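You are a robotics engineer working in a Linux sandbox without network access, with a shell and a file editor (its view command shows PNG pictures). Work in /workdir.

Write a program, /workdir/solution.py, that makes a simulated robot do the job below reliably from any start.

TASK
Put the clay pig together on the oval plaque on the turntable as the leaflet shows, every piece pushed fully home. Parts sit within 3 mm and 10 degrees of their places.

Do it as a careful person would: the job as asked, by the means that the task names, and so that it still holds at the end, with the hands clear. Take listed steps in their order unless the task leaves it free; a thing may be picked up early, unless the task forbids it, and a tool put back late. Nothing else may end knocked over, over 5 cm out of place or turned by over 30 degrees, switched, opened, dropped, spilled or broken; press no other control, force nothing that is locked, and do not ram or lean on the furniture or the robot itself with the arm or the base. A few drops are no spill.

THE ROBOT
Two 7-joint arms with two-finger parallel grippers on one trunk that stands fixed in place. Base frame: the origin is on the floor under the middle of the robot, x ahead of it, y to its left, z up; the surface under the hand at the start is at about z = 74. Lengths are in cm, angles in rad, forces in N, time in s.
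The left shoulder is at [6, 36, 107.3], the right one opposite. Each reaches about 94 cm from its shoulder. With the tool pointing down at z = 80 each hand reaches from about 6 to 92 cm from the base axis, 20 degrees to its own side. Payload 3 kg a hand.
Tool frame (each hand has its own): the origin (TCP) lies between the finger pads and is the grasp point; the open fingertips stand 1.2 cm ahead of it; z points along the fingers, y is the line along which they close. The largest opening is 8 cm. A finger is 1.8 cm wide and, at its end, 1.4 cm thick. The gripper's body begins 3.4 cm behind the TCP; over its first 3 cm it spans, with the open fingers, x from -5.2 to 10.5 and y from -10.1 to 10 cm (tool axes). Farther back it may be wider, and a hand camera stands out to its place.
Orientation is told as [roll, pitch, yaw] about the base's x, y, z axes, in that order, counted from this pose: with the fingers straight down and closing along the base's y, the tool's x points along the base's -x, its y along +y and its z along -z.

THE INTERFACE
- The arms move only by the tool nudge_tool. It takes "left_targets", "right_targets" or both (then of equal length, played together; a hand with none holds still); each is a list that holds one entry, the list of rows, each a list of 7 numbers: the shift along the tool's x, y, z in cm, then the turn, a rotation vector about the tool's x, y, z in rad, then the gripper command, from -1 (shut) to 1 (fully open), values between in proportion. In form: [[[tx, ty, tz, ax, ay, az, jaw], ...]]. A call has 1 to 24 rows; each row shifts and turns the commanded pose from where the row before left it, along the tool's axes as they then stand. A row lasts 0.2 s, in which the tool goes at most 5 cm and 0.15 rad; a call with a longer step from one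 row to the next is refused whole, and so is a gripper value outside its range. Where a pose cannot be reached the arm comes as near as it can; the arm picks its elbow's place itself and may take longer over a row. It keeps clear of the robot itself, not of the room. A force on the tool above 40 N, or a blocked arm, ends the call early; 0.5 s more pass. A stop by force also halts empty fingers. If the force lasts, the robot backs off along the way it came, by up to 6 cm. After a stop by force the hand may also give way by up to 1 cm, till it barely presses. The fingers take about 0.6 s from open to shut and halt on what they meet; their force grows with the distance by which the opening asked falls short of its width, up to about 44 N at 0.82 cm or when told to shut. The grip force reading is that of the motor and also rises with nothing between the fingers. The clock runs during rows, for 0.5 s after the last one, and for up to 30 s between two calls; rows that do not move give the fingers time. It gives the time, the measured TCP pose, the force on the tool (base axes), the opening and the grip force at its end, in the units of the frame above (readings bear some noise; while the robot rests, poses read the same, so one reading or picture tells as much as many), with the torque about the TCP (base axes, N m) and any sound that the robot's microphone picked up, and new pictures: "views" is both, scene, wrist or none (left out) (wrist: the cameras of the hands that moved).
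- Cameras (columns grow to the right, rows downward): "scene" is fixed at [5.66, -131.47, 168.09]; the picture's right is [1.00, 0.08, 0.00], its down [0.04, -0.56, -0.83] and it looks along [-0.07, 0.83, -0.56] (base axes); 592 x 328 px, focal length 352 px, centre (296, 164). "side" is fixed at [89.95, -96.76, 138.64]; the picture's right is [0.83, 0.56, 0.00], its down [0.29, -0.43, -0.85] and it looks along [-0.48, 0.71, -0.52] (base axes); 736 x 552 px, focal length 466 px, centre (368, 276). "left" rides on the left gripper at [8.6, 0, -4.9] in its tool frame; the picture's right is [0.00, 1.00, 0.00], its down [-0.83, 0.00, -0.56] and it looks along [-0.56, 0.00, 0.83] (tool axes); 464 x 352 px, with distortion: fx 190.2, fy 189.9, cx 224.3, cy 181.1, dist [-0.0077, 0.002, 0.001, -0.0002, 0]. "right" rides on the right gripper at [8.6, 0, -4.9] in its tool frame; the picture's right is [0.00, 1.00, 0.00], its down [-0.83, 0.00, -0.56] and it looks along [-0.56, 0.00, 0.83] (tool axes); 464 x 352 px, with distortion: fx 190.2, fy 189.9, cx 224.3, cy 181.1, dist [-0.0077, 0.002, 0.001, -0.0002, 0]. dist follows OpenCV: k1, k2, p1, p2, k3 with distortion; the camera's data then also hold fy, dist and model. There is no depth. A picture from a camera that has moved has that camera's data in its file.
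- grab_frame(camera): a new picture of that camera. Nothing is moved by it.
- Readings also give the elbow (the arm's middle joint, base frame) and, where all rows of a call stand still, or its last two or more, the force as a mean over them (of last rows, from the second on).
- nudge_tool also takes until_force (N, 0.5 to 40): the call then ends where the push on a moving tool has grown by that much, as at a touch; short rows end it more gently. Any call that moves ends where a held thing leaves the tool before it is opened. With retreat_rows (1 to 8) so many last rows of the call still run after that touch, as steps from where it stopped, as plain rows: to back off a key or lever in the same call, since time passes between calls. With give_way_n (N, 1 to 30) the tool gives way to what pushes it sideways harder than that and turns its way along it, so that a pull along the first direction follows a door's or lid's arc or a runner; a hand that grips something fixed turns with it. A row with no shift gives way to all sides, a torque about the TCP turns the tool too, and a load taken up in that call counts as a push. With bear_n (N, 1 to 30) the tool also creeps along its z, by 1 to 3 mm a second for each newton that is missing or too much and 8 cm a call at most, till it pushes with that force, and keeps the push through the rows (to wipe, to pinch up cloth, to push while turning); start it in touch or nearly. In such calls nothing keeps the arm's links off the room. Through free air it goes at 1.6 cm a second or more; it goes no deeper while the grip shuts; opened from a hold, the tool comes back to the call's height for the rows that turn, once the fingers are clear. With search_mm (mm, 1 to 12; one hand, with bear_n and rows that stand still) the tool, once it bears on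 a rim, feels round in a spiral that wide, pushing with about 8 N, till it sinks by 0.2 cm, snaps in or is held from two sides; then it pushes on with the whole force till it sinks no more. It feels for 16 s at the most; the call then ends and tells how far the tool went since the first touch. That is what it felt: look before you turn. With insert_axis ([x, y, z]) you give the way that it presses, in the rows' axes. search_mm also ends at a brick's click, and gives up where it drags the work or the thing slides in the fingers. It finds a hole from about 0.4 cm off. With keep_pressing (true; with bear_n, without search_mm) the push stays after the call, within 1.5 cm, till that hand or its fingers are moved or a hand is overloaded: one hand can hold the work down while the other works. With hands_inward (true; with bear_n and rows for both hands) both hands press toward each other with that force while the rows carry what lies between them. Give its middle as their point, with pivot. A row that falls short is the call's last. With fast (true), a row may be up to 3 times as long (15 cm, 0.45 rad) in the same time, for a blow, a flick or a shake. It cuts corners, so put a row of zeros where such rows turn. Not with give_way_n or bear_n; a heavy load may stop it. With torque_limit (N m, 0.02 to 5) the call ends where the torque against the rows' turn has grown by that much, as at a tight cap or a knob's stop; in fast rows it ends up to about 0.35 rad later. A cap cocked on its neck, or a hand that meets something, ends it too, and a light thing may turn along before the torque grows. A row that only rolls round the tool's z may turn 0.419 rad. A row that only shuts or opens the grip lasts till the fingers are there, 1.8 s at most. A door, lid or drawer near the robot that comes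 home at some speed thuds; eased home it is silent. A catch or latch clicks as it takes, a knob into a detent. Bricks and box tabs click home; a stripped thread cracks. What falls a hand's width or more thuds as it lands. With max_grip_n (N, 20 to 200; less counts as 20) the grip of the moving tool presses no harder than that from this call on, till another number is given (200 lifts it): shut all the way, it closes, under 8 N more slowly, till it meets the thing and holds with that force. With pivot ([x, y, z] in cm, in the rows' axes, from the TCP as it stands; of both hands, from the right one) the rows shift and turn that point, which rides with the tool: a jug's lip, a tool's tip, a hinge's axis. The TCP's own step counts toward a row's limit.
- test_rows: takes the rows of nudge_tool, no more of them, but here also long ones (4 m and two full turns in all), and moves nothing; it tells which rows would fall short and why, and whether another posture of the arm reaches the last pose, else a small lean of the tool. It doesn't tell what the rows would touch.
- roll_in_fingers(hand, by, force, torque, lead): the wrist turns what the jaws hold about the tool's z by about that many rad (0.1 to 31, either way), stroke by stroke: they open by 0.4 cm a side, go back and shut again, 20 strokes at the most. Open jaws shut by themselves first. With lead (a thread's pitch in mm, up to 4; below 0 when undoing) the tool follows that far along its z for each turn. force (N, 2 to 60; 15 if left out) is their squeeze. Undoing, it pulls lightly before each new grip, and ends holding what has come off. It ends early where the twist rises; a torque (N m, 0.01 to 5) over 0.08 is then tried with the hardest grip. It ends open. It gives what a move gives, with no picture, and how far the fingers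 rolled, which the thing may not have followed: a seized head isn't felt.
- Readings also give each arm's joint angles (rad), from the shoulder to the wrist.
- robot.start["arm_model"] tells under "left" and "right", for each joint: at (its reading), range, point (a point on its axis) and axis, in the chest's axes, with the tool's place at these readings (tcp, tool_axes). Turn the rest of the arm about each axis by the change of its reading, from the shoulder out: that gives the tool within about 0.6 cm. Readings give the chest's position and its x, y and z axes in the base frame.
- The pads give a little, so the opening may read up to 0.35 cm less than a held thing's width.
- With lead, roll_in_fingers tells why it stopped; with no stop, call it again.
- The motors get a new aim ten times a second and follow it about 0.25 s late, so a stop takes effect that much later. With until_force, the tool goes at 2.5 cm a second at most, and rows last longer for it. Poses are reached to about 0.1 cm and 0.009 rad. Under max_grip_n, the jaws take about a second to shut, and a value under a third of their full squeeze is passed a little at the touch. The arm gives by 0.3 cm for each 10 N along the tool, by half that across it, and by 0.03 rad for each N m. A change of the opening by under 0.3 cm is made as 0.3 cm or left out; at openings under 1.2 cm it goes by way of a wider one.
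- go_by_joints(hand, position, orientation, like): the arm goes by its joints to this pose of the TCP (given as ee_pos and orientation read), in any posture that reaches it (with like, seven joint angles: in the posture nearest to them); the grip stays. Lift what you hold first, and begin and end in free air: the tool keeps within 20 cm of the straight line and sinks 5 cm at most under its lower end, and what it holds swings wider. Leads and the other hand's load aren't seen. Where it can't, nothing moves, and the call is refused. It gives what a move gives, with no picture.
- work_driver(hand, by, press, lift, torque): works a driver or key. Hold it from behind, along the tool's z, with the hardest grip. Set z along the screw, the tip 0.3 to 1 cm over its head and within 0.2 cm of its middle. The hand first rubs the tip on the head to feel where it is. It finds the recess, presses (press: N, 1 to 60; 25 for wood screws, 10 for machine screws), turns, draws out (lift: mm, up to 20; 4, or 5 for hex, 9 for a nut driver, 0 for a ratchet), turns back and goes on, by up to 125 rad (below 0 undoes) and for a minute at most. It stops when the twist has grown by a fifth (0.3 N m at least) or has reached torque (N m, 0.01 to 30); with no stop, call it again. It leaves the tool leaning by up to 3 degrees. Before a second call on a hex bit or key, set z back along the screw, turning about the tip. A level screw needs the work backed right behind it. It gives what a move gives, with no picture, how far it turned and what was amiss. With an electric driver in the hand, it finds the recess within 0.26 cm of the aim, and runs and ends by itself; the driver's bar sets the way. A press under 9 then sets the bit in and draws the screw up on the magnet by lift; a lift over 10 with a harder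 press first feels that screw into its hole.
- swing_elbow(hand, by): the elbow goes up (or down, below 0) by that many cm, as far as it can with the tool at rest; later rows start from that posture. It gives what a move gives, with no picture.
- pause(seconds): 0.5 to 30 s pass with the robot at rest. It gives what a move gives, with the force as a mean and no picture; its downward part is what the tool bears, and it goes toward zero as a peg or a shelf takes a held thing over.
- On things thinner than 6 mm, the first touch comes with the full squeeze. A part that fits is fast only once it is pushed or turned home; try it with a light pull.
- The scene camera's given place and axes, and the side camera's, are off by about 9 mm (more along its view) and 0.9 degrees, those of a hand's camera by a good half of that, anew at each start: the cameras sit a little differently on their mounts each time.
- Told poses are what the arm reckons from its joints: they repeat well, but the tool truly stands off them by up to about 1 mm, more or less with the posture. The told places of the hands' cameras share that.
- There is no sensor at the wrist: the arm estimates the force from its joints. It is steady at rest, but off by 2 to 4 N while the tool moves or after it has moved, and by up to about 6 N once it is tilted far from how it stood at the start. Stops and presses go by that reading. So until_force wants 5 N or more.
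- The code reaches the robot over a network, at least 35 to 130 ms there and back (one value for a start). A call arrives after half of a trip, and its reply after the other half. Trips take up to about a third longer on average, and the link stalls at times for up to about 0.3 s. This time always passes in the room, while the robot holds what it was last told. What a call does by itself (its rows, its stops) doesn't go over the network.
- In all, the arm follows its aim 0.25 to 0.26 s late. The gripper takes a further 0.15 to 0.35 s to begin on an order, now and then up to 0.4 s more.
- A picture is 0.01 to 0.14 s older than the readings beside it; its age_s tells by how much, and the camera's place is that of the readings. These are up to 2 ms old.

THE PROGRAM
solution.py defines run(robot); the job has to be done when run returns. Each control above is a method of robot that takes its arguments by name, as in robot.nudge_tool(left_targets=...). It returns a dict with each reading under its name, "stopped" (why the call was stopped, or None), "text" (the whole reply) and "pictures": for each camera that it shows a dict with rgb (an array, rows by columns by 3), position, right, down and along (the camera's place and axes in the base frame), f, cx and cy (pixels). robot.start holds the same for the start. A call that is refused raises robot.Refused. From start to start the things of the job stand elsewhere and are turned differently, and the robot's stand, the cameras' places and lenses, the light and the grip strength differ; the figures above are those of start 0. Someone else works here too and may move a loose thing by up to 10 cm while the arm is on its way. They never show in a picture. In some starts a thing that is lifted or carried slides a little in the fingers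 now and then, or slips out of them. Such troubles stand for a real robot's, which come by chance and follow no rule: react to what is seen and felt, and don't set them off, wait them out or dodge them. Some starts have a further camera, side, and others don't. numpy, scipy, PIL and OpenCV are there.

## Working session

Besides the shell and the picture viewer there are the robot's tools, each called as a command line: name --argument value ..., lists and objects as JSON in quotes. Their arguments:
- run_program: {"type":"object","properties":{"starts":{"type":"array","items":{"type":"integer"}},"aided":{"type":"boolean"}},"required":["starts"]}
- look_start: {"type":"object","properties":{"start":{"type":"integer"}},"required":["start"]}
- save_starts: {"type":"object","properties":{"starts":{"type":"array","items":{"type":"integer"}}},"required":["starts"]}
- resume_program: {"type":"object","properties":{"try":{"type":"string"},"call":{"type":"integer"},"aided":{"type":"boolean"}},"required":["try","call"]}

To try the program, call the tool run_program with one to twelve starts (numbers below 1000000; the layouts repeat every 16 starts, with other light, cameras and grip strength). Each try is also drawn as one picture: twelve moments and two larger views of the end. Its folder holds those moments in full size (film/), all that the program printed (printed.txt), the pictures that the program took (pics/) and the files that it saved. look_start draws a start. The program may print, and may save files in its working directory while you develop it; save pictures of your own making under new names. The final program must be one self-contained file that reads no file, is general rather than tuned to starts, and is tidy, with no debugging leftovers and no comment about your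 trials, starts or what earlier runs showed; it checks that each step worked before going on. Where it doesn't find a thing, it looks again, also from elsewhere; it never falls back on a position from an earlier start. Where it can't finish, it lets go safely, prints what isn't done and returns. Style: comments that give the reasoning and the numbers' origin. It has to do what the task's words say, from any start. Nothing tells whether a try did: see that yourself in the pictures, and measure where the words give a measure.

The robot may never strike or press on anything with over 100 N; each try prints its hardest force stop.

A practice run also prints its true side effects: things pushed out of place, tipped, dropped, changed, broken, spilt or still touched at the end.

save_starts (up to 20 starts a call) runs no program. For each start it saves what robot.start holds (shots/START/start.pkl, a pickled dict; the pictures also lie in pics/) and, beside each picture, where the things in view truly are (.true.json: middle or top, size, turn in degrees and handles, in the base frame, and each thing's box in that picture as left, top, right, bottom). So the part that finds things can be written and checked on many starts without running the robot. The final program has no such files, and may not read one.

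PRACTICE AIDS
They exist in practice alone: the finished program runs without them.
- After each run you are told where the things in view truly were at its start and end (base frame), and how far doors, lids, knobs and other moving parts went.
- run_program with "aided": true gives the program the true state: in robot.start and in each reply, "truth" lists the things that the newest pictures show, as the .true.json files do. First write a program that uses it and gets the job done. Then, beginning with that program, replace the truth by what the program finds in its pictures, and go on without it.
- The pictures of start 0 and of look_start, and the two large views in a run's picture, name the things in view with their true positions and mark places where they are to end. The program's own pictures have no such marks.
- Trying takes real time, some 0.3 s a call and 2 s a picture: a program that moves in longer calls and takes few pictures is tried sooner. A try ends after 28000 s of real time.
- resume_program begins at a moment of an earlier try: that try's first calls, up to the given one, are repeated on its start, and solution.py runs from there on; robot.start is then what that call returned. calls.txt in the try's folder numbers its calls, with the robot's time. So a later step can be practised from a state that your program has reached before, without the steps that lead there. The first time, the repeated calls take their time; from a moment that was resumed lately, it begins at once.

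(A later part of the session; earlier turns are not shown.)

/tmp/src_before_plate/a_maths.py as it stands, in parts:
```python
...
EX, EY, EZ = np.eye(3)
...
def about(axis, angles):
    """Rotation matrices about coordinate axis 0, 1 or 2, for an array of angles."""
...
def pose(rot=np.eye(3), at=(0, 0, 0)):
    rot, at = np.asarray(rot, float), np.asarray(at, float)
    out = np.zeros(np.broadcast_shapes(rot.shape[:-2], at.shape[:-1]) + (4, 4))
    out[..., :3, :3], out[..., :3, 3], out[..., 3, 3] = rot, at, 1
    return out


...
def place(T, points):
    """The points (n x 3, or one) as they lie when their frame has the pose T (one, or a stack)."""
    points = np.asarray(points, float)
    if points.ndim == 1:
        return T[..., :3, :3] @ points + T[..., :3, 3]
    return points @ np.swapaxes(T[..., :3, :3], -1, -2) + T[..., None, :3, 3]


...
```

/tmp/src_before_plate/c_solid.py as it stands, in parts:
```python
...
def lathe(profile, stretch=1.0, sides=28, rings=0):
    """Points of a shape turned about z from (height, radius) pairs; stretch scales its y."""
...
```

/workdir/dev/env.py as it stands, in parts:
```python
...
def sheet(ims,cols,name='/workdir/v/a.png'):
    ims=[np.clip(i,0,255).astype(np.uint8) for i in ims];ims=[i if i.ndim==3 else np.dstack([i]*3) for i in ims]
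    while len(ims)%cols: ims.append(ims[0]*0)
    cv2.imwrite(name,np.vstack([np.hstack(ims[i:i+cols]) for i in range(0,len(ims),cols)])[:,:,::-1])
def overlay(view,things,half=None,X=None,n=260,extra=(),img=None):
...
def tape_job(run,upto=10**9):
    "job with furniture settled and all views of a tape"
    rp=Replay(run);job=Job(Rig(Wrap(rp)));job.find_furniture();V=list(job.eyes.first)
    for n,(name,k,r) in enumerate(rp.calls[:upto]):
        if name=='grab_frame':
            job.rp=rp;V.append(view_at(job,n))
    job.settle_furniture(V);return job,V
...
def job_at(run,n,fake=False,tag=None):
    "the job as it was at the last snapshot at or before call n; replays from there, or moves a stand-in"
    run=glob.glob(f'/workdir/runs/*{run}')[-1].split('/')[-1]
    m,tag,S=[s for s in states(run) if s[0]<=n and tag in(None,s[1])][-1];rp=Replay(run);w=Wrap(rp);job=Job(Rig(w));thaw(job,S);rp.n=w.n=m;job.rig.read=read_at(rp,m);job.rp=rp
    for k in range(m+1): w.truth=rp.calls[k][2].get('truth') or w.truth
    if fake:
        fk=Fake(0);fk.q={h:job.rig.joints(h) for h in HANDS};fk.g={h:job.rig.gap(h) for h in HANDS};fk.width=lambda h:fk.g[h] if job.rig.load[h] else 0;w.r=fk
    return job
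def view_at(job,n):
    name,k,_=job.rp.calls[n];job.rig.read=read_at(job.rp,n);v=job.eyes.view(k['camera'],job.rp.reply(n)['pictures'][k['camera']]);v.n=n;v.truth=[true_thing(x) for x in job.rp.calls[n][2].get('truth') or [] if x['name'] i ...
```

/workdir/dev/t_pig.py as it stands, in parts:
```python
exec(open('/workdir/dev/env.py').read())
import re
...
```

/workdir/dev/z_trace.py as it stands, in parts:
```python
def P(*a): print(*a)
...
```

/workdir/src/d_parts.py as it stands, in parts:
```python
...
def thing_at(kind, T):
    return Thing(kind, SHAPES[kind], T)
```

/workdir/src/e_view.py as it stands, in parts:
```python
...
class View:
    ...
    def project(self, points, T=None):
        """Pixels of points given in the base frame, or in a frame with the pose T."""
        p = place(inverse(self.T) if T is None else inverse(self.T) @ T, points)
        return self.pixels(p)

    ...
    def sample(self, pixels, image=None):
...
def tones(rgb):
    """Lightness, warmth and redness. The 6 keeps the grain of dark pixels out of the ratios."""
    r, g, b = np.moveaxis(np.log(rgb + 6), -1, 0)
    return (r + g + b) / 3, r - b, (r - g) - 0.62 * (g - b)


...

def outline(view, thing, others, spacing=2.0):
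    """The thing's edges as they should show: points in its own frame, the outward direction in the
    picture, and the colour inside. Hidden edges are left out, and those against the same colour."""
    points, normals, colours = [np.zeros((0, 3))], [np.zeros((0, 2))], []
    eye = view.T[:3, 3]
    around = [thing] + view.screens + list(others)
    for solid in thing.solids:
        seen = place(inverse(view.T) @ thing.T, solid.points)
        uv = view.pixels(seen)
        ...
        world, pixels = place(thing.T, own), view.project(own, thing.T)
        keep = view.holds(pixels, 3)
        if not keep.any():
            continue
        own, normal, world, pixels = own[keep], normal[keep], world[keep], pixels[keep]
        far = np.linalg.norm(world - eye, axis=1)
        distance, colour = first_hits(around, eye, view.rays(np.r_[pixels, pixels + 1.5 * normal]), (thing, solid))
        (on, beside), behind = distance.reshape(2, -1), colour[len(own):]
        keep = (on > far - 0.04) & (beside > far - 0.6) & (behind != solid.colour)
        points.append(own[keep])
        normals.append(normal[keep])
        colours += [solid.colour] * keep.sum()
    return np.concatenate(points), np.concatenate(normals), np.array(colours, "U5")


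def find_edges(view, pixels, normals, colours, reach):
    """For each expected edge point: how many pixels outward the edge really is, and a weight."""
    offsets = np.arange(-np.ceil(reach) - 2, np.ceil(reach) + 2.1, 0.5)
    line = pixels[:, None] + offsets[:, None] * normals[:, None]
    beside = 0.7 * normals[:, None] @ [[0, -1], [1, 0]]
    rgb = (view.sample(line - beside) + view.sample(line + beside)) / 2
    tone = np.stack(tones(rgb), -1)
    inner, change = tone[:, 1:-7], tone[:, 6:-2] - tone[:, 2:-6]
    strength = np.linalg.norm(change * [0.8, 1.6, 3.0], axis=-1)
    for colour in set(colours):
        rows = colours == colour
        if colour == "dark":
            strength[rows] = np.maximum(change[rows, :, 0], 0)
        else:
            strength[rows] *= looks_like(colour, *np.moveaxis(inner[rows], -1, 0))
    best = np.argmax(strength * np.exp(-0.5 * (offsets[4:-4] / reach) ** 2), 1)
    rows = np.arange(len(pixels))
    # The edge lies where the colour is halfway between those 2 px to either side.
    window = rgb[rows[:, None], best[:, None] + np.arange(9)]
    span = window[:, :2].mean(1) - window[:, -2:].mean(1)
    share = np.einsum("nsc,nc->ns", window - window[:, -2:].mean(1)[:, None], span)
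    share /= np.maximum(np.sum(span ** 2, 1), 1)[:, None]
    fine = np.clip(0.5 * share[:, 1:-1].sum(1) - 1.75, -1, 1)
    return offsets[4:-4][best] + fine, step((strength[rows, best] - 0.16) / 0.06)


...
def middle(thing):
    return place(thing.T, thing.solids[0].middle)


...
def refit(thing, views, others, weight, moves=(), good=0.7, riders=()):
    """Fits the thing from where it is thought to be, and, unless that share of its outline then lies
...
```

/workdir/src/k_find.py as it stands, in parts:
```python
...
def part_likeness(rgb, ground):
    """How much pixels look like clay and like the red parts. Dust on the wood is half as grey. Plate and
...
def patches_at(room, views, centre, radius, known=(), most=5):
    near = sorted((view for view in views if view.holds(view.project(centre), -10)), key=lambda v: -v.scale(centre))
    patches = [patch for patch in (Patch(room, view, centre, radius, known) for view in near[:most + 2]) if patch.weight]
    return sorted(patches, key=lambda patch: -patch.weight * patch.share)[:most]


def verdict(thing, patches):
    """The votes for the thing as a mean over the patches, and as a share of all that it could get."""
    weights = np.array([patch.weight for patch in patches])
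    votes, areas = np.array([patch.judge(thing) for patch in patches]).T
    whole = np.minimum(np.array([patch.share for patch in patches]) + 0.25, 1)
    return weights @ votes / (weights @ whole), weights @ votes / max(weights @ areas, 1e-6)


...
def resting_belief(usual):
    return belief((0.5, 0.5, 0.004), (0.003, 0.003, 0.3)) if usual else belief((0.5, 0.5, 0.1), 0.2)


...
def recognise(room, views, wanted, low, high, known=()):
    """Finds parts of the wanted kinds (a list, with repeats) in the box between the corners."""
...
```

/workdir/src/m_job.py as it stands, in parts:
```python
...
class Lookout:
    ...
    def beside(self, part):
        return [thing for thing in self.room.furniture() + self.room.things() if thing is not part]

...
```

```bash
cd /workdir; cat src/h_plan.py
```

```text
# ----------------------------------------------------------------------------------------------
# Choosing grips
# ----------------------------------------------------------------------------------------------
PAD_MIDDLE = 0.35           # along the tool's z: a pad runs from 0.5 cm behind the TCP to the tip
SLACKS = (1.6, 0.7)         # how much wider than a part the fingers open: with room, and without
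PUSH_OPENING = 5.0          # two fingers that far apart push the plate without spinning it
PUSH_PLAY = 0.6             # between them and its rim as they come down
STAND_OFF = 2.0             # from a seat's entry to the first touch
LET_GO = 0.8                # how much wider than a part the fingers open to let go of it
AWKWARD = 12.5              # a plan that costs more hangs on the pads' edges: better to shift the part first
TIPS_OVER = 35 * DEG        # a part that is let go no further than this off a way of lying falls into it


@dataclass
class Reach:
    """A tool pose, the pose from which a straight move leads there, and the posture at that one."""
    T: np.ndarray
    entry: np.ndarray
    q: np.ndarray
    opening: float
    run: np.ndarray         # the postures on the way in
    cost: float
    onward: float = 0       # for a place to rest: the cost of taking the part on from there


def grip_styles(upright, contacts, leans):
    """Grips from tool axes [azimuth] and the points midway between the two contacts. A style is a
    lean about the closing line and the spot on the pads that meets the contacts. Returns the tool's
    poses [style, azimuth] and a cost to each style that grows as the spot nears the pad's edge."""
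    spots = [(0, PAD_MIDDLE), (0, 0.62), (0, 0.8), (0.3, 0.62), (-0.3, 0.62), (0.52, 0.82), (-0.52, 0.82)]
    lean, u, w = np.array([(a * DEG, *spot) for a in leans for spot in spots]).T
    rot = upright @ about(1, lean)[:, None]
    tools = pose(rot, contacts - (rot @ np.c_[u, 0 * u, w][:, None, :, None])[..., 0])
    edge = np.minimum(0.9 - np.abs(u), 1.2 - w)
    return tools, (4 * (0.85 - edge) + 0.5 * np.abs(lean) + np.abs(u))[:, None]


def square_grips(kind):
    """Grips for fitting a part, in its own frame: the fingers close across its axis, at its waist.
    Returns the tool's poses [style, azimuth], the width at each azimuth and the costs."""
    size = KINDS[kind]
    azimuths = np.arange(0, 360, 10 if size.width == size.depth else 90) * DEG      # an oval only square
    leans = np.arange(-60, 61, 7.5) if size.width > 5 else np.arange(-172.5, 181, 7.5)
    tools, cost = grip_styles(about(2, azimuths + np.pi / 2) @ TOOL_DOWN, size.waist * EZ, leans)
    # Farther out it holds less well, but the fingers clear the pig better; over the hat, they clear the ears.
    outs = [0, 0.45, 0.85][:1 + (size.stroke == DOWEL) + (kind == "hat")]
    tools = np.concatenate([shifted(tools, out * EZ) for out in outs])
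    cost = np.concatenate([cost + 4.4 * out for out in outs])
    widths = np.hypot(size.width * np.cos(azimuths), size.depth * np.sin(azimuths))
    return tools, widths, cost + (widths > size.width + 0.1) * 2.0


def carrying_grips(part):
    """Grips that only have to carry a part, in the base frame: any two opposite spots of its clay, or
    of the whole of it, will do if the line between them is within the pads' friction (25 degrees)."""
    azimuth, slope = grid(np.arange(0, 360, 10), [0, -20, 20]).T * DEG
    upright = np.tile(about(2, azimuth + np.arctan2(part.T[1, 2], part.T[0, 2])) @ about(0, slope) @ TOOL_DOWN, (2, 1, 1))
    closing, ends = upright[:, :, 1], []
    whole = place(part.T, np.concatenate([solid.points for solid in part.solids]))
    for sign in (1, -1):
        along = sign * closing @ whole.T
        along[:len(slope), len(part.solids[0].points):] = -np.inf
        weights = np.exp((along - along.max(1, keepdims=True)) / 0.02)
        ends.append(weights @ whole / weights.sum(1, keepdims=True))
    skew = angle_between(ends[0] - ends[1], closing)
    keep = skew < 25 * DEG
    keep[len(slope):] &= np.linalg.norm(np.subtract(*np.split(ends[0] - ends[1], 2)), axis=1) > 0.1
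    first, second = ends[0][keep], ends[1][keep]
    tools, cost = grip_styles(upright[keep], (first + second) / 2, np.arange(-45, 46, 9))
    widths = np.ceil(np.sum((first - second) * closing[keep], 1) * 10) / 10
    # Taken end to end, a part tends to swing round till it lies across the fingers.
    cost = cost + 12 * skew[keep] + 3 * np.abs(np.tile(slope, 2)[keep]) + 2.5 * (widths - widths.min())
    for end in (first, second):
        x, _, z = np.moveaxis((inverse(tools) @ np.c_[end, np.ones(len(end))][..., None])[..., :3, 0], -1, 0)
        cost[(np.abs(x) > 0.8) | (z > 1.05) | (z < -0.4)] = np.inf
    for column, width in enumerate(widths):         # nor may the dowel be in the fingers' way
        cost[clearance_to(part, tools[:, column], width + 0.3) < 0, column] = np.inf
    return tools, widths, cost


def tightness(clearance):
    """The cost of passing that near to something."""
    return np.where(clearance > 0.05, 4 * np.exp(-np.maximum(clearance, 0) / 0.35), np.inf)


def clearances(room, tools, gaps, but=()):
    """Room.clearance for a table of poses with an opening to each column."""
    out = np.zeros(tools.shape[:2])
    for gap in np.unique(gaps.round(2)):
        columns = gaps.round(2) == gap
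        some = tools[:, columns].reshape(-1, 4, 4)
        rough = room.distance(place(some, gripper_skin(gap)[::23])).min(1)
        rough[rough > 0] = room.clearance(some[rough > 0], gap, but, floor=0)
        out[:, columns] = rough.reshape(len(tools), -1)
    return out


def posture_costs(arm, tools, wanted):
    """How awkward the best posture is for each of the wanted poses; infinite for the rest."""
    out = np.full(wanted.shape, np.inf)
    for index in zip(*np.nonzero(wanted)):
        q = arm.postures(tools[index], 40)
        if len(q):
            out[index] = arm.awkwardness(q).min()
    return out


def find_reach(rig, hand, T, ways, opening, but=(), daring=0):
    """The best way in to the pose T, of the given shifts from it; None if none is free."""
    arm, shares = rig.arms[hand], np.array([1, 0.7, 0.4, 0.2, 0])[:, None]
    lines = [pose(T[:3, :3], T[:3, 3] + shares * by) for by in ways]
    room = np.array([rig.room.clearance(line, opening, but) for line in lines]) + daring
    costs = tightness(room).mean(1) + tightness(room[:, 0] - 0.6)
    for i in np.argsort(costs)[:np.isfinite(costs).sum()]:
        choice = rig.postures(hand, lines[i][0])
        for q in choice[::max(1, len(choice) // 8)][:5]:
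            run = arm.follow(q, lines[i])
            if run is not None and rig.arm_clearance(hand, run).min() > 0:
                return Reach(T, lines[i][0], q, opening, run, costs[i] + arm.awkwardness(run).max())
    return None


def ways_from_table(T):
    """Up, back along the fingers, between these two, or along the pads."""
    back, along = -T[:3, 2], T[:3, 0]
    return [5.5 * unit(by) for by in (EZ, back, EZ + back, back + 0.5 * along, back - 0.5 * along) if unit(by)[2] > 0.4]


def pick_costs(room, part, tools, widths):
    """For a table of grips on a part that lies in the room: their costs, and how wide to open."""
    by_slack = np.array([tightness(clearances(room, tools, widths + slack, [part])) + 0.8 * i
                         for i, slack in enumerate(SLACKS)])
    # As they close, the fingers must not catch on the edge of the board or the block, which are loose.
    for column, width in enumerate(widths):
        tips = gripper_skin(width)[:2 * len(FINGER_SKIN)]
        by_slack[:, room.distance(place(tools[:, column], tips[tips[:, 2] > 0])).min(1) < 0.05, column] = np.inf
    return by_slack.min(0), np.minimum(widths + np.take(SLACKS, by_slack.argmin(0)), WIDEST)


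@dataclass
class Plan:
    hand: str
    part: Thing
    pick: Reach
    seat: Reach
    width: float
    cost: float


def seating_grips(rig, part, goal):
    """Those of the square grips with which the hand has room at the goal, and the cost of that room."""
    grips, widths, grip_cost = square_grips(part.kind)
    seat_cost = tightness(clearances(rig.room, goal @ grips, widths + LET_GO, [part]) + rig.daring)
    styles = np.isfinite(seat_cost).any(1)
    return grips[styles], widths, grip_cost[styles], seat_cost[styles]


def plan_move(rig, part, goal, choice=None):
    """The cheapest way to pick the part up and set it down at the goal with one grip, or None."""
    size, room = KINDS[part.kind], rig.room
    grips, widths, grip_cost, seat_cost = choice or seating_grips(rig, part, goal)
    if not len(grips):
        return None
    picks, seats = part.T @ grips, goal @ grips
    pick_cost, openings = pick_costs(room, part, picks, widths)
    pick_cost += grip_cost
    # From one azimuth at the pick, the part's symmetry leads to these at the seat.
    count = len(widths)
    offsets = np.arange(0, count, count // (size.turns or count))
    partners = (np.arange(count)[:, None] + offsets) % count
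    seat_wanted = np.isfinite(seat_cost) & np.isfinite(pick_cost)[:, partners].any(2)
    pick_wanted = np.isfinite(pick_cost) & np.isfinite(seat_cost)[:, partners].any(2)
    options = []
    for hand in HANDS:
        first = pick_cost + posture_costs(rig.arms[hand], picks, pick_wanted)
        second = seat_cost + posture_costs(rig.arms[hand], seats, seat_wanted)
        total = first[:, :, None] + second[:, partners]
        options += [(total[s, a, k], hand, s, a, partners[a, k]) for s, a, k in np.argwhere(np.isfinite(total))]
    best, picked, seated = None, {}, {}
    for rough, hand, s, a, b in sorted(options):
        if best is not None and (rough > best.cost or len(picked) + len(seated) > 40):
            break
        if (hand, s, a) not in picked:
            picked[hand, s, a] = find_reach(rig, hand, picks[s, a], ways_from_table(picks[s, a]), openings[s, a], [part])
        if picked[hand, s, a] and (hand, s, b) not in seated:
            seated[hand, s, b] = find_reach(rig, hand, seats[s, b], [(size.stroke + STAND_OFF) * goal[:3, 2]],
                                            widths[b] + LET_GO, [part], rig.daring)
        pick, seat = picked[hand, s, a], seated.get((hand, s, b))
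        if pick and seat:
            cost = max(rough, pick.cost + seat.cost + pick_cost[s, a] + seat_cost[s, b])
            if best is None or cost < best.cost:
                best = Plan(hand, part, pick, seat, widths[a], cost)
    return best


def plan_seat(rig, hand, goal):
    """The best way to the goal for the part that the hand holds, as it now lies in the fingers. That is
    1 mm off the plan, or so, which the gripper's boxes have to spare."""
    load, opening, daring = rig.load[hand], rig.gap(hand) + LET_GO, rig.daring + 0.1
    size, ways = KINDS[load.kind], []
    tools = (goal @ pose(about(2, np.linspace(0, 2 * np.pi, size.turns or 36, endpoint=False))) @ inverse(load.T))[None]
    costs = tightness(clearances(rig.room, tools, np.full(tools.shape[1], opening)) + daring)
    costs = (costs + posture_costs(rig.arms[hand], tools, np.isfinite(costs)) + 0.3 * turn_between(tools, rig.tool(hand)))[0]
    for i in np.argsort(costs)[:np.isfinite(costs).sum()]:
        reach = find_reach(rig, hand, tools[0, i], [(size.stroke + STAND_OFF) * goal[:3, 2]], opening, (), daring)
        ways += [(reach.cost + costs[i], reach)] if reach else []
        if len(ways) > 3:
            break
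    return min(ways, key=lambda way: way[0])[1] if ways else None


def plan_twist(rig, part, angle):
    """A grip on a seated part from which the hand can turn it by that angle about its axis, or None.
    The plan's second reach is where the turn ends."""
    grips, widths, costs = square_grips(part.kind)
    tools = part.T @ pose(about(2, np.linspace(0, angle, 4)))[:, None, None] @ grips
    for stage in tools:
        costs = costs + tightness(clearances(rig.room, stage, widths + LET_GO, [part])) / 2
    options = []
    for hand in HANDS:
        total = costs + posture_costs(rig.arms[hand], tools[0], np.isfinite(costs))
        options += [(total[s, a], hand, s, a) for s, a in np.argwhere(np.isfinite(total))]
    for cost, hand, s, a in sorted(options)[:30]:
        reaches = [find_reach(rig, hand, T, [(DOWEL + STAND_OFF) * part.T[:3, 2]], widths[a] + LET_GO, [part])
                   for T in tools[[0, -1], s, a]]
        run = rig.arms[hand].follow(reaches[0].run[-1], tools[:, s, a]) if all(reaches) else None
        if run is not None and rig.arm_clearance(hand, run).min() > 0:
            return Plan(hand, part, *reaches, widths[a], cost)
    return None


def unhandiness(kind, rot):
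    """How far parts with these axes are from lying in the handiest way; an oval's long axis also has to be level."""
    size = KINDS[kind]
    off = np.abs(np.arccos(np.clip(rot[..., 2, 2], -1, 1)) - size.tilts[0] * DEG)
    return off + (size.width != size.depth) * np.abs(np.arcsin(np.clip(rot[..., 2, size.long_axis], -1, 1)))


def free_spots(room, part):
    """Level places on the table, the board or the block with room all round, and their costs."""
    spots = grid(np.arange(TABLE_FRONT + 9, TABLE_BACK - 9, 2.0), np.arange(TABLE_END + 9, 44, 2.0), [0])
    spots[:, :2] += room.centre
    spots[:, 2] = room.floor(spots)
    spots = spots[(room.floor(spots, 4) == room.floor(spots, -4)) & (room.distance(spots + 6 * EZ) > 4.5)]
    gaps = [room.beyond_plate(spots - share * room.way_back()) - 2 for share in (0, 0.5, 1)]
    gaps += [np.linalg.norm(spots - middle(thing), axis=1) - thing.solids[0].radius
             for thing in room.loose if thing is not part]
    gap = np.min(gaps, 0) - part.solids[0].radius
    costs = 6 * np.exp(-gap / 3) + np.linalg.norm(spots - middle(part), axis=1) / 15
    costs += 1.5 * (spots[:, 2] == BLOCK_Z) * (KINDS[part.kind].stroke == DOWEL)    # a dowel does not show on the block
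    return spots[gap > 2], costs[gap > 2]


def settled(room, kind, T):
    """A part that is let go in the pose T, once it has tipped into the nearest way of lying. In doubt, by up
    to 10 degrees, that is not the handiest one."""
    size, centre, tilt = KINDS[kind], SHAPES[kind][0].middle, angle_between(T[:3, 2], EZ) / DEG
    rest = min(size.tilts, key=lambda way: abs(way - tilt) + 20 * (way == size.tilts[0]))
    rot = turn(unit(np.cross(EZ, T[:3, 2]) + 1e-6 * EX) * (rest - tilt) * DEG) @ T[:3, :3]
    if size.width != size.depth and 0 < rest < 180:     # an oval rolls onto its flatter side
        rot = rot @ about(2, wrap(2 * np.arctan2(rot[2, 1], rot[2, 0]) + np.pi * (1 - size.long_axis)) / 2)
    part = thing_at(kind, pose(rot, place(T, centre) - rot @ centre))
    part.T[2, 3] += room.floor(middle(part)) - place(part.T, skin(part))[:, 2].min()
    return part


def onward_cost(rig, part, goal, choice):
    """Of taking the part to the goal as it lies; if it lies badly, nothing so long as it can be tipped a good way back."""
    off = unhandiness(part.kind, part.T[:3, :3])
    if off < TIPS_OVER:
        plan = plan_move(rig, part, goal, choice)
        return plan.cost if plan else np.inf
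    plan = plan_shift(rig, part)
    left = unhandiness(part.kind, (plan.seat.T @ inverse(plan.pick.T) @ part.T)[:3, :3]) if plan else off
    return 0 if left < off - 60 * DEG else np.inf


def find_rest(rig, hand, part, held, rot, opening, goal=None):
    """A way to put down the part, which has the pose held in the tool's frame, on a free spot, with
    the tool's axes rot but turned about the vertical; if it can be, so that it can go on to the goal.
    Each turn is tried low down and on the block, beside which the palm can get lower than the part."""
    room, lies, found = rig.room, part.T, []
    spots, costs = free_spots(room, part)
    costs = costs + rig.dice.uniform(0, 40 * rig.daring, len(costs))
    order = np.argsort(costs)
    order = np.r_[order[spots[order, 2] != BLOCK_Z][:54:3], order[spots[order, 2] == BLOCK_Z][:14:2]]
    if not len(order):
        return None
    spots, rots = spots[order], about(2, np.arange(0, 360, 30) * DEG) @ rot
    points = place(pose(rots) @ held, skin(part))
    lowest = np.minimum(points[..., 2].min(1), (gripper_skin(opening) @ rot[2]).min() - 0.12)
    tools = pose(rots, spots[:, None] - np.c_[points.mean(1)[:, :2], lowest])
    costs = costs[order, None] + tightness(clearances(room, tools, np.full(len(rots), opening), [part]))
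    costs += posture_costs(rig.arms[hand], tools, np.isfinite(costs))
    levels = [np.where((spots[:, 2:] == BLOCK_Z) == raised, costs, np.inf) for raised in (False, True)]
    options = sorted((cost, level[:, i].argmin(), i) for level in levels for i, cost in enumerate(level.min(0)) if cost < np.inf)
    choice = goal is not None and seating_grips(rig, part, goal)
    for _, spot, i in options:
        reach = find_reach(rig, hand, tools[spot, i], [5 * EZ], opening, [part])
        if reach and choice:
            part.T = settled(room, part.kind, reach.T @ held).T
            reach.onward, part.T = onward_cost(rig, part, goal, choice), lies
        if reach and reach.onward < AWKWARD:
            return reach
        found += [reach] if reach else []
    return min(found, key=lambda reach: reach.onward, default=None)


def tippings(kind, tools, held, opening):
    """For grips on a part, which has the poses held in the tools' frames: the tools' axes after the
    turn about the closing line that best lays it on a top, and how unhandy it then is."""
    leans = np.arange(-99, 100, 4.5) * DEG
    rot = tools[:, None, :3, :3] @ about(1, leans)
    points = np.concatenate([solid.points for solid in SHAPES[kind]])[::3]
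    lowest = (rot[..., 2, :] @ np.swapaxes(place(held, points), 1, 2)).min(-1)
    drop = lowest - (rot[..., 2, :] @ gripper_skin(opening).T).min(-1) + 0.12      # where the hand lands first
    cost = unhandiness(kind, rot @ held[:, None, :3, :3]) + 0.05 * np.abs(leans) + (drop > 0) * (1.5 + 5 * drop)
    return rot[np.arange(len(rot)), cost.argmin(1)], cost.min(1)


def plan_shift(rig, part, goal=None):
    """A way to move the part to a free spot, turned as far toward its handiest way of lying as the
    hand can turn without touching the top; None if there is none."""
    tools, widths, grip_cost = carrying_grips(part)
    costs, openings = pick_costs(rig.room, part, tools, widths)
    options = np.argwhere(np.isfinite(costs + grip_cost))
    costs, helds = (costs + grip_cost)[tuple(options.T)], inverse(tools[tuple(options.T)]) @ part.T
    rots = np.zeros((len(options), 3, 3))
    for some in np.array_split(np.arange(len(options)), len(options) // 100 + 1) if len(options) else ():
        rots[some], unhandy = tippings(part.kind, tools[tuple(options[some].T)], helds[some], widths.max() + LET_GO)
        costs[some] += 12 * unhandy
    hands = sorted(HANDS, key=lambda hand: np.linalg.norm(rig.arms[hand].shoulder - middle(part)))
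    tries = 0
    for i in np.argsort(costs)[:min(600, np.isfinite(costs).sum())]:
        s, a = options[i]
        for hand in hands:
            if tries < 6 and len(rig.postures(hand, tools[s, a])):
                pick = find_reach(rig, hand, tools[s, a], ways_from_table(tools[s, a]), openings[s, a], [part])
                rest = pick and find_rest(rig, hand, part, helds[i], rots[i], widths[a] + LET_GO, goal)
                tries += bool(pick)
                if rest:
                    return Plan(hand, part, pick, rest, widths[a], costs[i])
    return None


def plan_push(rig, by):
    """A push on the plate's rim that slides the turntable by that much: the hand and its reach.
    None if there is none, or if something stands in the turntable's way."""
    room, pushes, steps = rig.room, [], np.linspace(0.25, 1, 4)[:, None] * by
    points = np.concatenate([place(thing.T, skin(thing)) for thing in room.loose + [room.block]])
    under = (PLATE_RADIUS - FOOT_RADIUS) * (points[:, 2] < PLATE_Z - PLATE_THICKNESS - 0.3)
    if (room.beyond_plate(points - steps[:, None]) + under).min() < 1:
        return None
    for hand, half_turn, lean in itertools.product(HANDS, (0, np.pi), (0, -13, 13, -26, 26)):
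        rot = about(2, np.arctan2(by[1], by[0])) @ about(1, lean * DEG) @ about(2, half_turn) @ TOOL_DOWN
        line = pose(rot, room.turntable.T[:3, 3] - 0.4 * EZ - np.arange(14, 19, 0.1)[:, None] * unit(by))
        fingers = place(line, gripper_skin(PUSH_OPENING)[:2 * len(FINGER_SKIN)])
        T = line[np.argmax(room.distance(fingers).min(1) > PUSH_PLAY - 0.2)]
        reach, tools = find_reach(rig, hand, T, [4 * EZ], PUSH_OPENING), pose(rot, T[:3, 3] + steps)
        run = reach and rig.arms[hand].follow(reach.run[-1], tools)
        gaps = []
        for tool, q, part_way in zip(tools, run, steps) if run is not None else ():
            room.slide_turntable(part_way)
            gaps += [room.clearance(tool[None], PUSH_OPENING)[0], rig.arm_clearance(hand, q[None])[0]]
            room.slide_turntable(-part_way)
        if gaps and min(gaps) > 0.2:
            pushes.append((reach.cost + abs(lean) / 15, hand, reach))
    return min(pushes, key=lambda push: push[0])[1:] if pushes else None


def plan_slide(rig, part):
    """The plate overhangs the board, and the palm cannot get down beside it. This finds a short slide of
    the turntable that frees the part, leaves its foot on the board and can be undone."""
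    room, options = rig.room, []
    slides = grid([-7.5, -4, 0, 4, 7.5], [-14, -10, -7, -4, 0, 4, 7, 10, 14], [0]) + room.way_back()
    for by in sorted(slides, key=np.linalg.norm):
        length = np.linalg.norm(by)
        if options and length > options[0][2] + 3:
            break
        if length < 2 or by @ (middle(part) - room.turntable.T[:3, 3]) > 0 or not plan_push(rig, by):
            continue
        room.slide_turntable(by)
        loose, room.loose = room.loose, [part]
        plan = plan_shift(rig, part)
        room.loose = [thing for thing in loose if thing is not part]
        if plan and (np.linalg.norm(room.way_back()) < 2 or plan_push(rig, room.way_back())):
            options.append((plan.cost + 2 * plan.pick.cost + length / 2, by, length))
        room.loose = loose
        room.slide_turntable(-by)
    return min(options, key=lambda option: option[0])[1] if options else None
```

```bash
cd /workdir; export OPENBLAS_NUM_THREADS=1; cat > dev/t_block.py <<'E'
exec(open('/workdir/dev/env.py').read())
run='025_start68'
src=open('/workdir/src/e_view.py').read();a=src.index('def outline');b=src.index('def find_edges')
orig=src[a:b];alt=orig.replace('(behind != solid.colour)','((behind != solid.colour) | (solid.colour == "wood"))')
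for n0,n1 in ((432,441),(448,459),(468,477),(478,484),(591,599),(600,606)):
    job=job_at(run,n0,tag='advance');V=[view_at(job,m) for m in range(n0+1,n1+1) if job.rp.calls[m][0]=='grab_frame']
    tr=[t for t in V[0].truth if t.kind=='tail'][0]
    # truth is end for end here
    c=place(tr.T,[0,0,(2.19-1.22)/2]);right=tr.T@pose(about(0,np.pi),(2.19-1.22)*EZ)
    job.room.loose=[t for t in job.room.loose if t.kind!='tail']
    for name,code in (('orig',orig),('alt',alt)):
        exec(code)
        out=[]
        for T in (right,right@pose(about(0,np.pi),2.19*EZ)):
            p=thing_at('tail',T);s=refit(p,V,job.beside(p),resting_belief(True))
            each=[round(refit(thing_at('tail',p.T),[v],job.beside(p),resting_belief(True))[0],2) for v in V]
            pt=patches_at(job.room,V,middle(p),3.6,job.room.loose)
            out.append((round(s[0],2),each,np.round(verdict(p,pt),2) if pt else None))
        P(n0,name,*out)
    exec(orig)
    if n0 in (478,600):
        r=recognise(job.room,V,['tail'],c-(6,6,3.4),c+(6,6,4),job.room.loose);P('rec',[(middle(t),t.T[:3,2]) for t in r],middle(thing_at('tail',right)),right[:3,2])
        sheet([overlay(v,[thing_at('tail',right)]) for v in V],2)
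E
python3 dev/t_block.py
```

```text
432 orig (np.float64(0.54), [np.float64(0.63), np.float64(0.44), np.float64(0.5)], array([1.09, 0.32])) (np.float64(0.54), [np.float64(0.58), np.float64(0.46), np.float64(0.51)], array([1.1, 0.3]))
432 alt (np.float64(0.49), [np.float64(0.55), np.float64(0.45), np.float64(0.46)], array([1.09, 0.32])) (np.float64(0.41), [np.float64(0.46), np.float64(0.34), np.float64(0.39)], array([1.1, 0.3]))
448 orig (np.float64(0.56), [np.float64(0.48), np.float64(0.44), np.float64(0.51), np.float64(0.59)], array([1.37, 0.39])) (np.float64(0.55), [np.float64(0.47), np.float64(0.43), np.float64(0.53), np.float64(0.53)], array([1.38, 0.39]))
448 alt (np.float64(0.47), [np.float64(0.43), np.float64(0.4), np.float64(0.45), np.float64(0.52)], array([1.38, 0.39])) (np.float64(0.43), [np.float64(0.36), np.float64(0.36), np.float64(0.44), np.float64(0.45)], array([1.38, 0.39]))
468 orig (np.float64(0.58), [np.float64(0.49), np.float64(0.46), np.float64(0.55)], array([1.03, 0.3 ])) (np.float64(0.54), [np.float64(0.52), np.float64(0.4), np.float64(0.49)], array([0.98, 0.27]))
468 alt (np.float64(0.52), [np.float64(0.51), np.float64(0.44), np.float64(0.48)], array([1.03, 0.3 ])) (np.float64(0.41), [np.float64(0.41), np.float64(0.32), np.float64(0.37)], array([0.99, 0.27]))
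478 orig (np.float64(0.52), [np.float64(0.55), np.float64(0.36), np.float64(0.4)], array([0.92, 0.25])) (np.float64(0.47), [np.float64(0.56), np.float64(0.31), np.float64(0.41)], array([0.82, 0.23]))
478 alt (np.float64(0.51), [np.float64(0.43), np.float64(0.33), np.float64(0.48)], array([0.98, 0.27])) (np.float64(0.37), [np.float64(0.43), np.float64(0.26), np.float64(0.38)], array([0.82, 0.23]))
rec [] [ 72.75 -27.2   77.4 ] [-0.81  0.59 -0.  ]
591 orig (np.float64(0.54), [np.float64(0.47), np.float64(0.62), np.float64(0.41)], array([1.33, 0.37])) (np.float64(0.51), [np.float64(0.49), np.float64(0.58), np.float64(0.36)], array([1.3 , 0.36]))
591 alt (np.float64(0.49), [np.float64(0.46), np.float64(0.54), np.float64(0.43)], array([1.35, 0.37])) (np.float64(0.39), [np.float64(0.39), np.float64(0.45), np.float64(0.29)], array([1.31, 0.36]))
600 orig (np.float64(0.43), [np.float64(0.5), np.float64(0.38), np.float64(0.38)], array([0.79, 0.22])) (np.float64(0.48), [np.float64(0.48), np.float64(0.36), np.float64(0.42)], array([0.89, 0.25]))
600 alt (np.float64(0.47), [np.float64(0.44), np.float64(0.44), np.float64(0.48)], array([1.  , 0.28])) (np.float64(0.37), [np.float64(0.38), np.float64(0.28), np.float64(0.35)], array([0.89, 0.25]))
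rec [] [ 72.75 -27.2   77.4 ] [-0.81  0.59 -0.  ]
```

```bash
cd /workdir; export OPENBLAS_NUM_THREADS=1; cat > dev/t_block2.py <<'E'
exec(open('/workdir/dev/env.py').read())
run='025_start68';ims=[]
for n0,n1 in ((413,424),(478,484),(600,606)):
    job=job_at(run,n0,tag='advance');V=[view_at(job,m) for m in range(n0+1,n1+1) if job.rp.calls[m][0]=='grab_frame'][:3]
    tr=[t for t in V[0].truth if t.kind=='tail'][0];c=place(tr.T,[0,0,(2.19-1.22)/2])
    row=[overlay(v,[],3,c,190) for v in V]+[overlay(v,[],3,c,190,img=np.dstack([part_likeness(v.rgb,9)[0]*255,tones(v.rgb)[1]*255,tones(v.rgb)[1]*255])) for v in V]
    ims+=row+[row[0]*0]*(6-len(row))
    for v in V:
        px=v.project(place(tr.T,[[0,0,z] for z in np.linspace(-.3,.8,9)]));P(n0,np.round(np.median(tones(v.sample(px))[1]),2),'bg',np.round(np.median(tones(v.sample(v.project(c+lathe([(-.6,2.6)],sides=12))))[1]),2),end='; ')
    P(job.eyes.balances)
sheet(ims,6)
E
python3 dev/t_block2.py; grep -n "def white_balance" -A14 src/*.py
```

```text
src/i_scene.py:14:def white_balance(view):
src/i_scene.py-15-    """Gains that take the camera's colour cast away, by giving the table its known colour."""
src/i_scene.py-16-    shades = np.log(table_tones(view) + 6)
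src/i_scene.py-17-    return np.exp(WOOD_RATIOS - np.median(shades - shades[:, 1:2], 0))
src/i_scene.py-18-
src/i_scene.py-19-
src/i_scene.py-20-def best_pose(views, maps, poses, points, weights):
src/i_scene.py-21-    """Of the poses, the one that lays the points with positive weights where the maps (-1 to 1, and
src/i_scene.py-22-    0 where nothing can be told) are high and the others where they are low, and its score."""
src/i_scene.py-23-    score = np.zeros(len(poses))
src/i_scene.py-24-    for view, evidence in zip(views, maps):
src/i_scene.py-25-        for i in range(0, len(poses), 2000):
src/i_scene.py-26-            pixels = view.project(points, poses[i:i + 2000].astype(np.float32))
src/i_scene.py-27-            score[i:i + 2000] += (view.sample(pixels, evidence) * view.holds(pixels)) @ weights
src/i_scene.py-28-    return poses[score.argmax()], score.max() / np.abs(weights).sum()Traceback (most recent call last):
  File "/workdir/dev/t_block2.py", line 9, in <module>
    px=v.project(place(tr.T,[[0,0,z] for z in np.linspace(-.3,.8,9)]));P(n0,np.round(np.median(tones(v.sample(px))[1]),2),'bg',np.round(np.median(tones(v.sample(v.project(c+lathe([(-.6,2.6)],sides=12))))[1]),2),end='; ')
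                                                                       ~^^^^^^^^^^^^^^^^^^^^^^^^^^^^^^^^^^^^^^^^^^^^^^^^^^^^^^^^^^^^^^^^^^^^^^^^^^^^^^^^^^^^^^^^^^^^^^^^^^^^^^^^^^^^^^^^^^^^^^^^^^^^^^^^^^^^^^^^^^^^^^^^^^^^
TypeError: P() got an unexpected keyword argument 'end'
```

```bash
cd /workdir; export OPENBLAS_NUM_THREADS=1; sed -i "s/,end='; ')/)/" dev/t_block2.py; python3 dev/t_block2.py | tr '\n' ';'
```

```text
413 0.17 bg 0.61;413 0.15 bg 0.62;413 0.11 bg 0.63;{'left': array([1.03, 1.  , 0.99]), 'right': array([0.97, 1.  , 1.01])};478 0.11 bg 0.47;478 0.13 bg 0.47;478 0.12 bg 0.48;{'left': array([1.03, 1.  , 0.99]), 'right': array([0.97, 1.  , 1.01])};600 0.11 bg 0.48;600 0.12 bg 0.47;600 0.11 bg 0.48;{'left': array([1.03, 1.  , 0.99]), 'right': array([0.97, 1.  , 1.01])};
```

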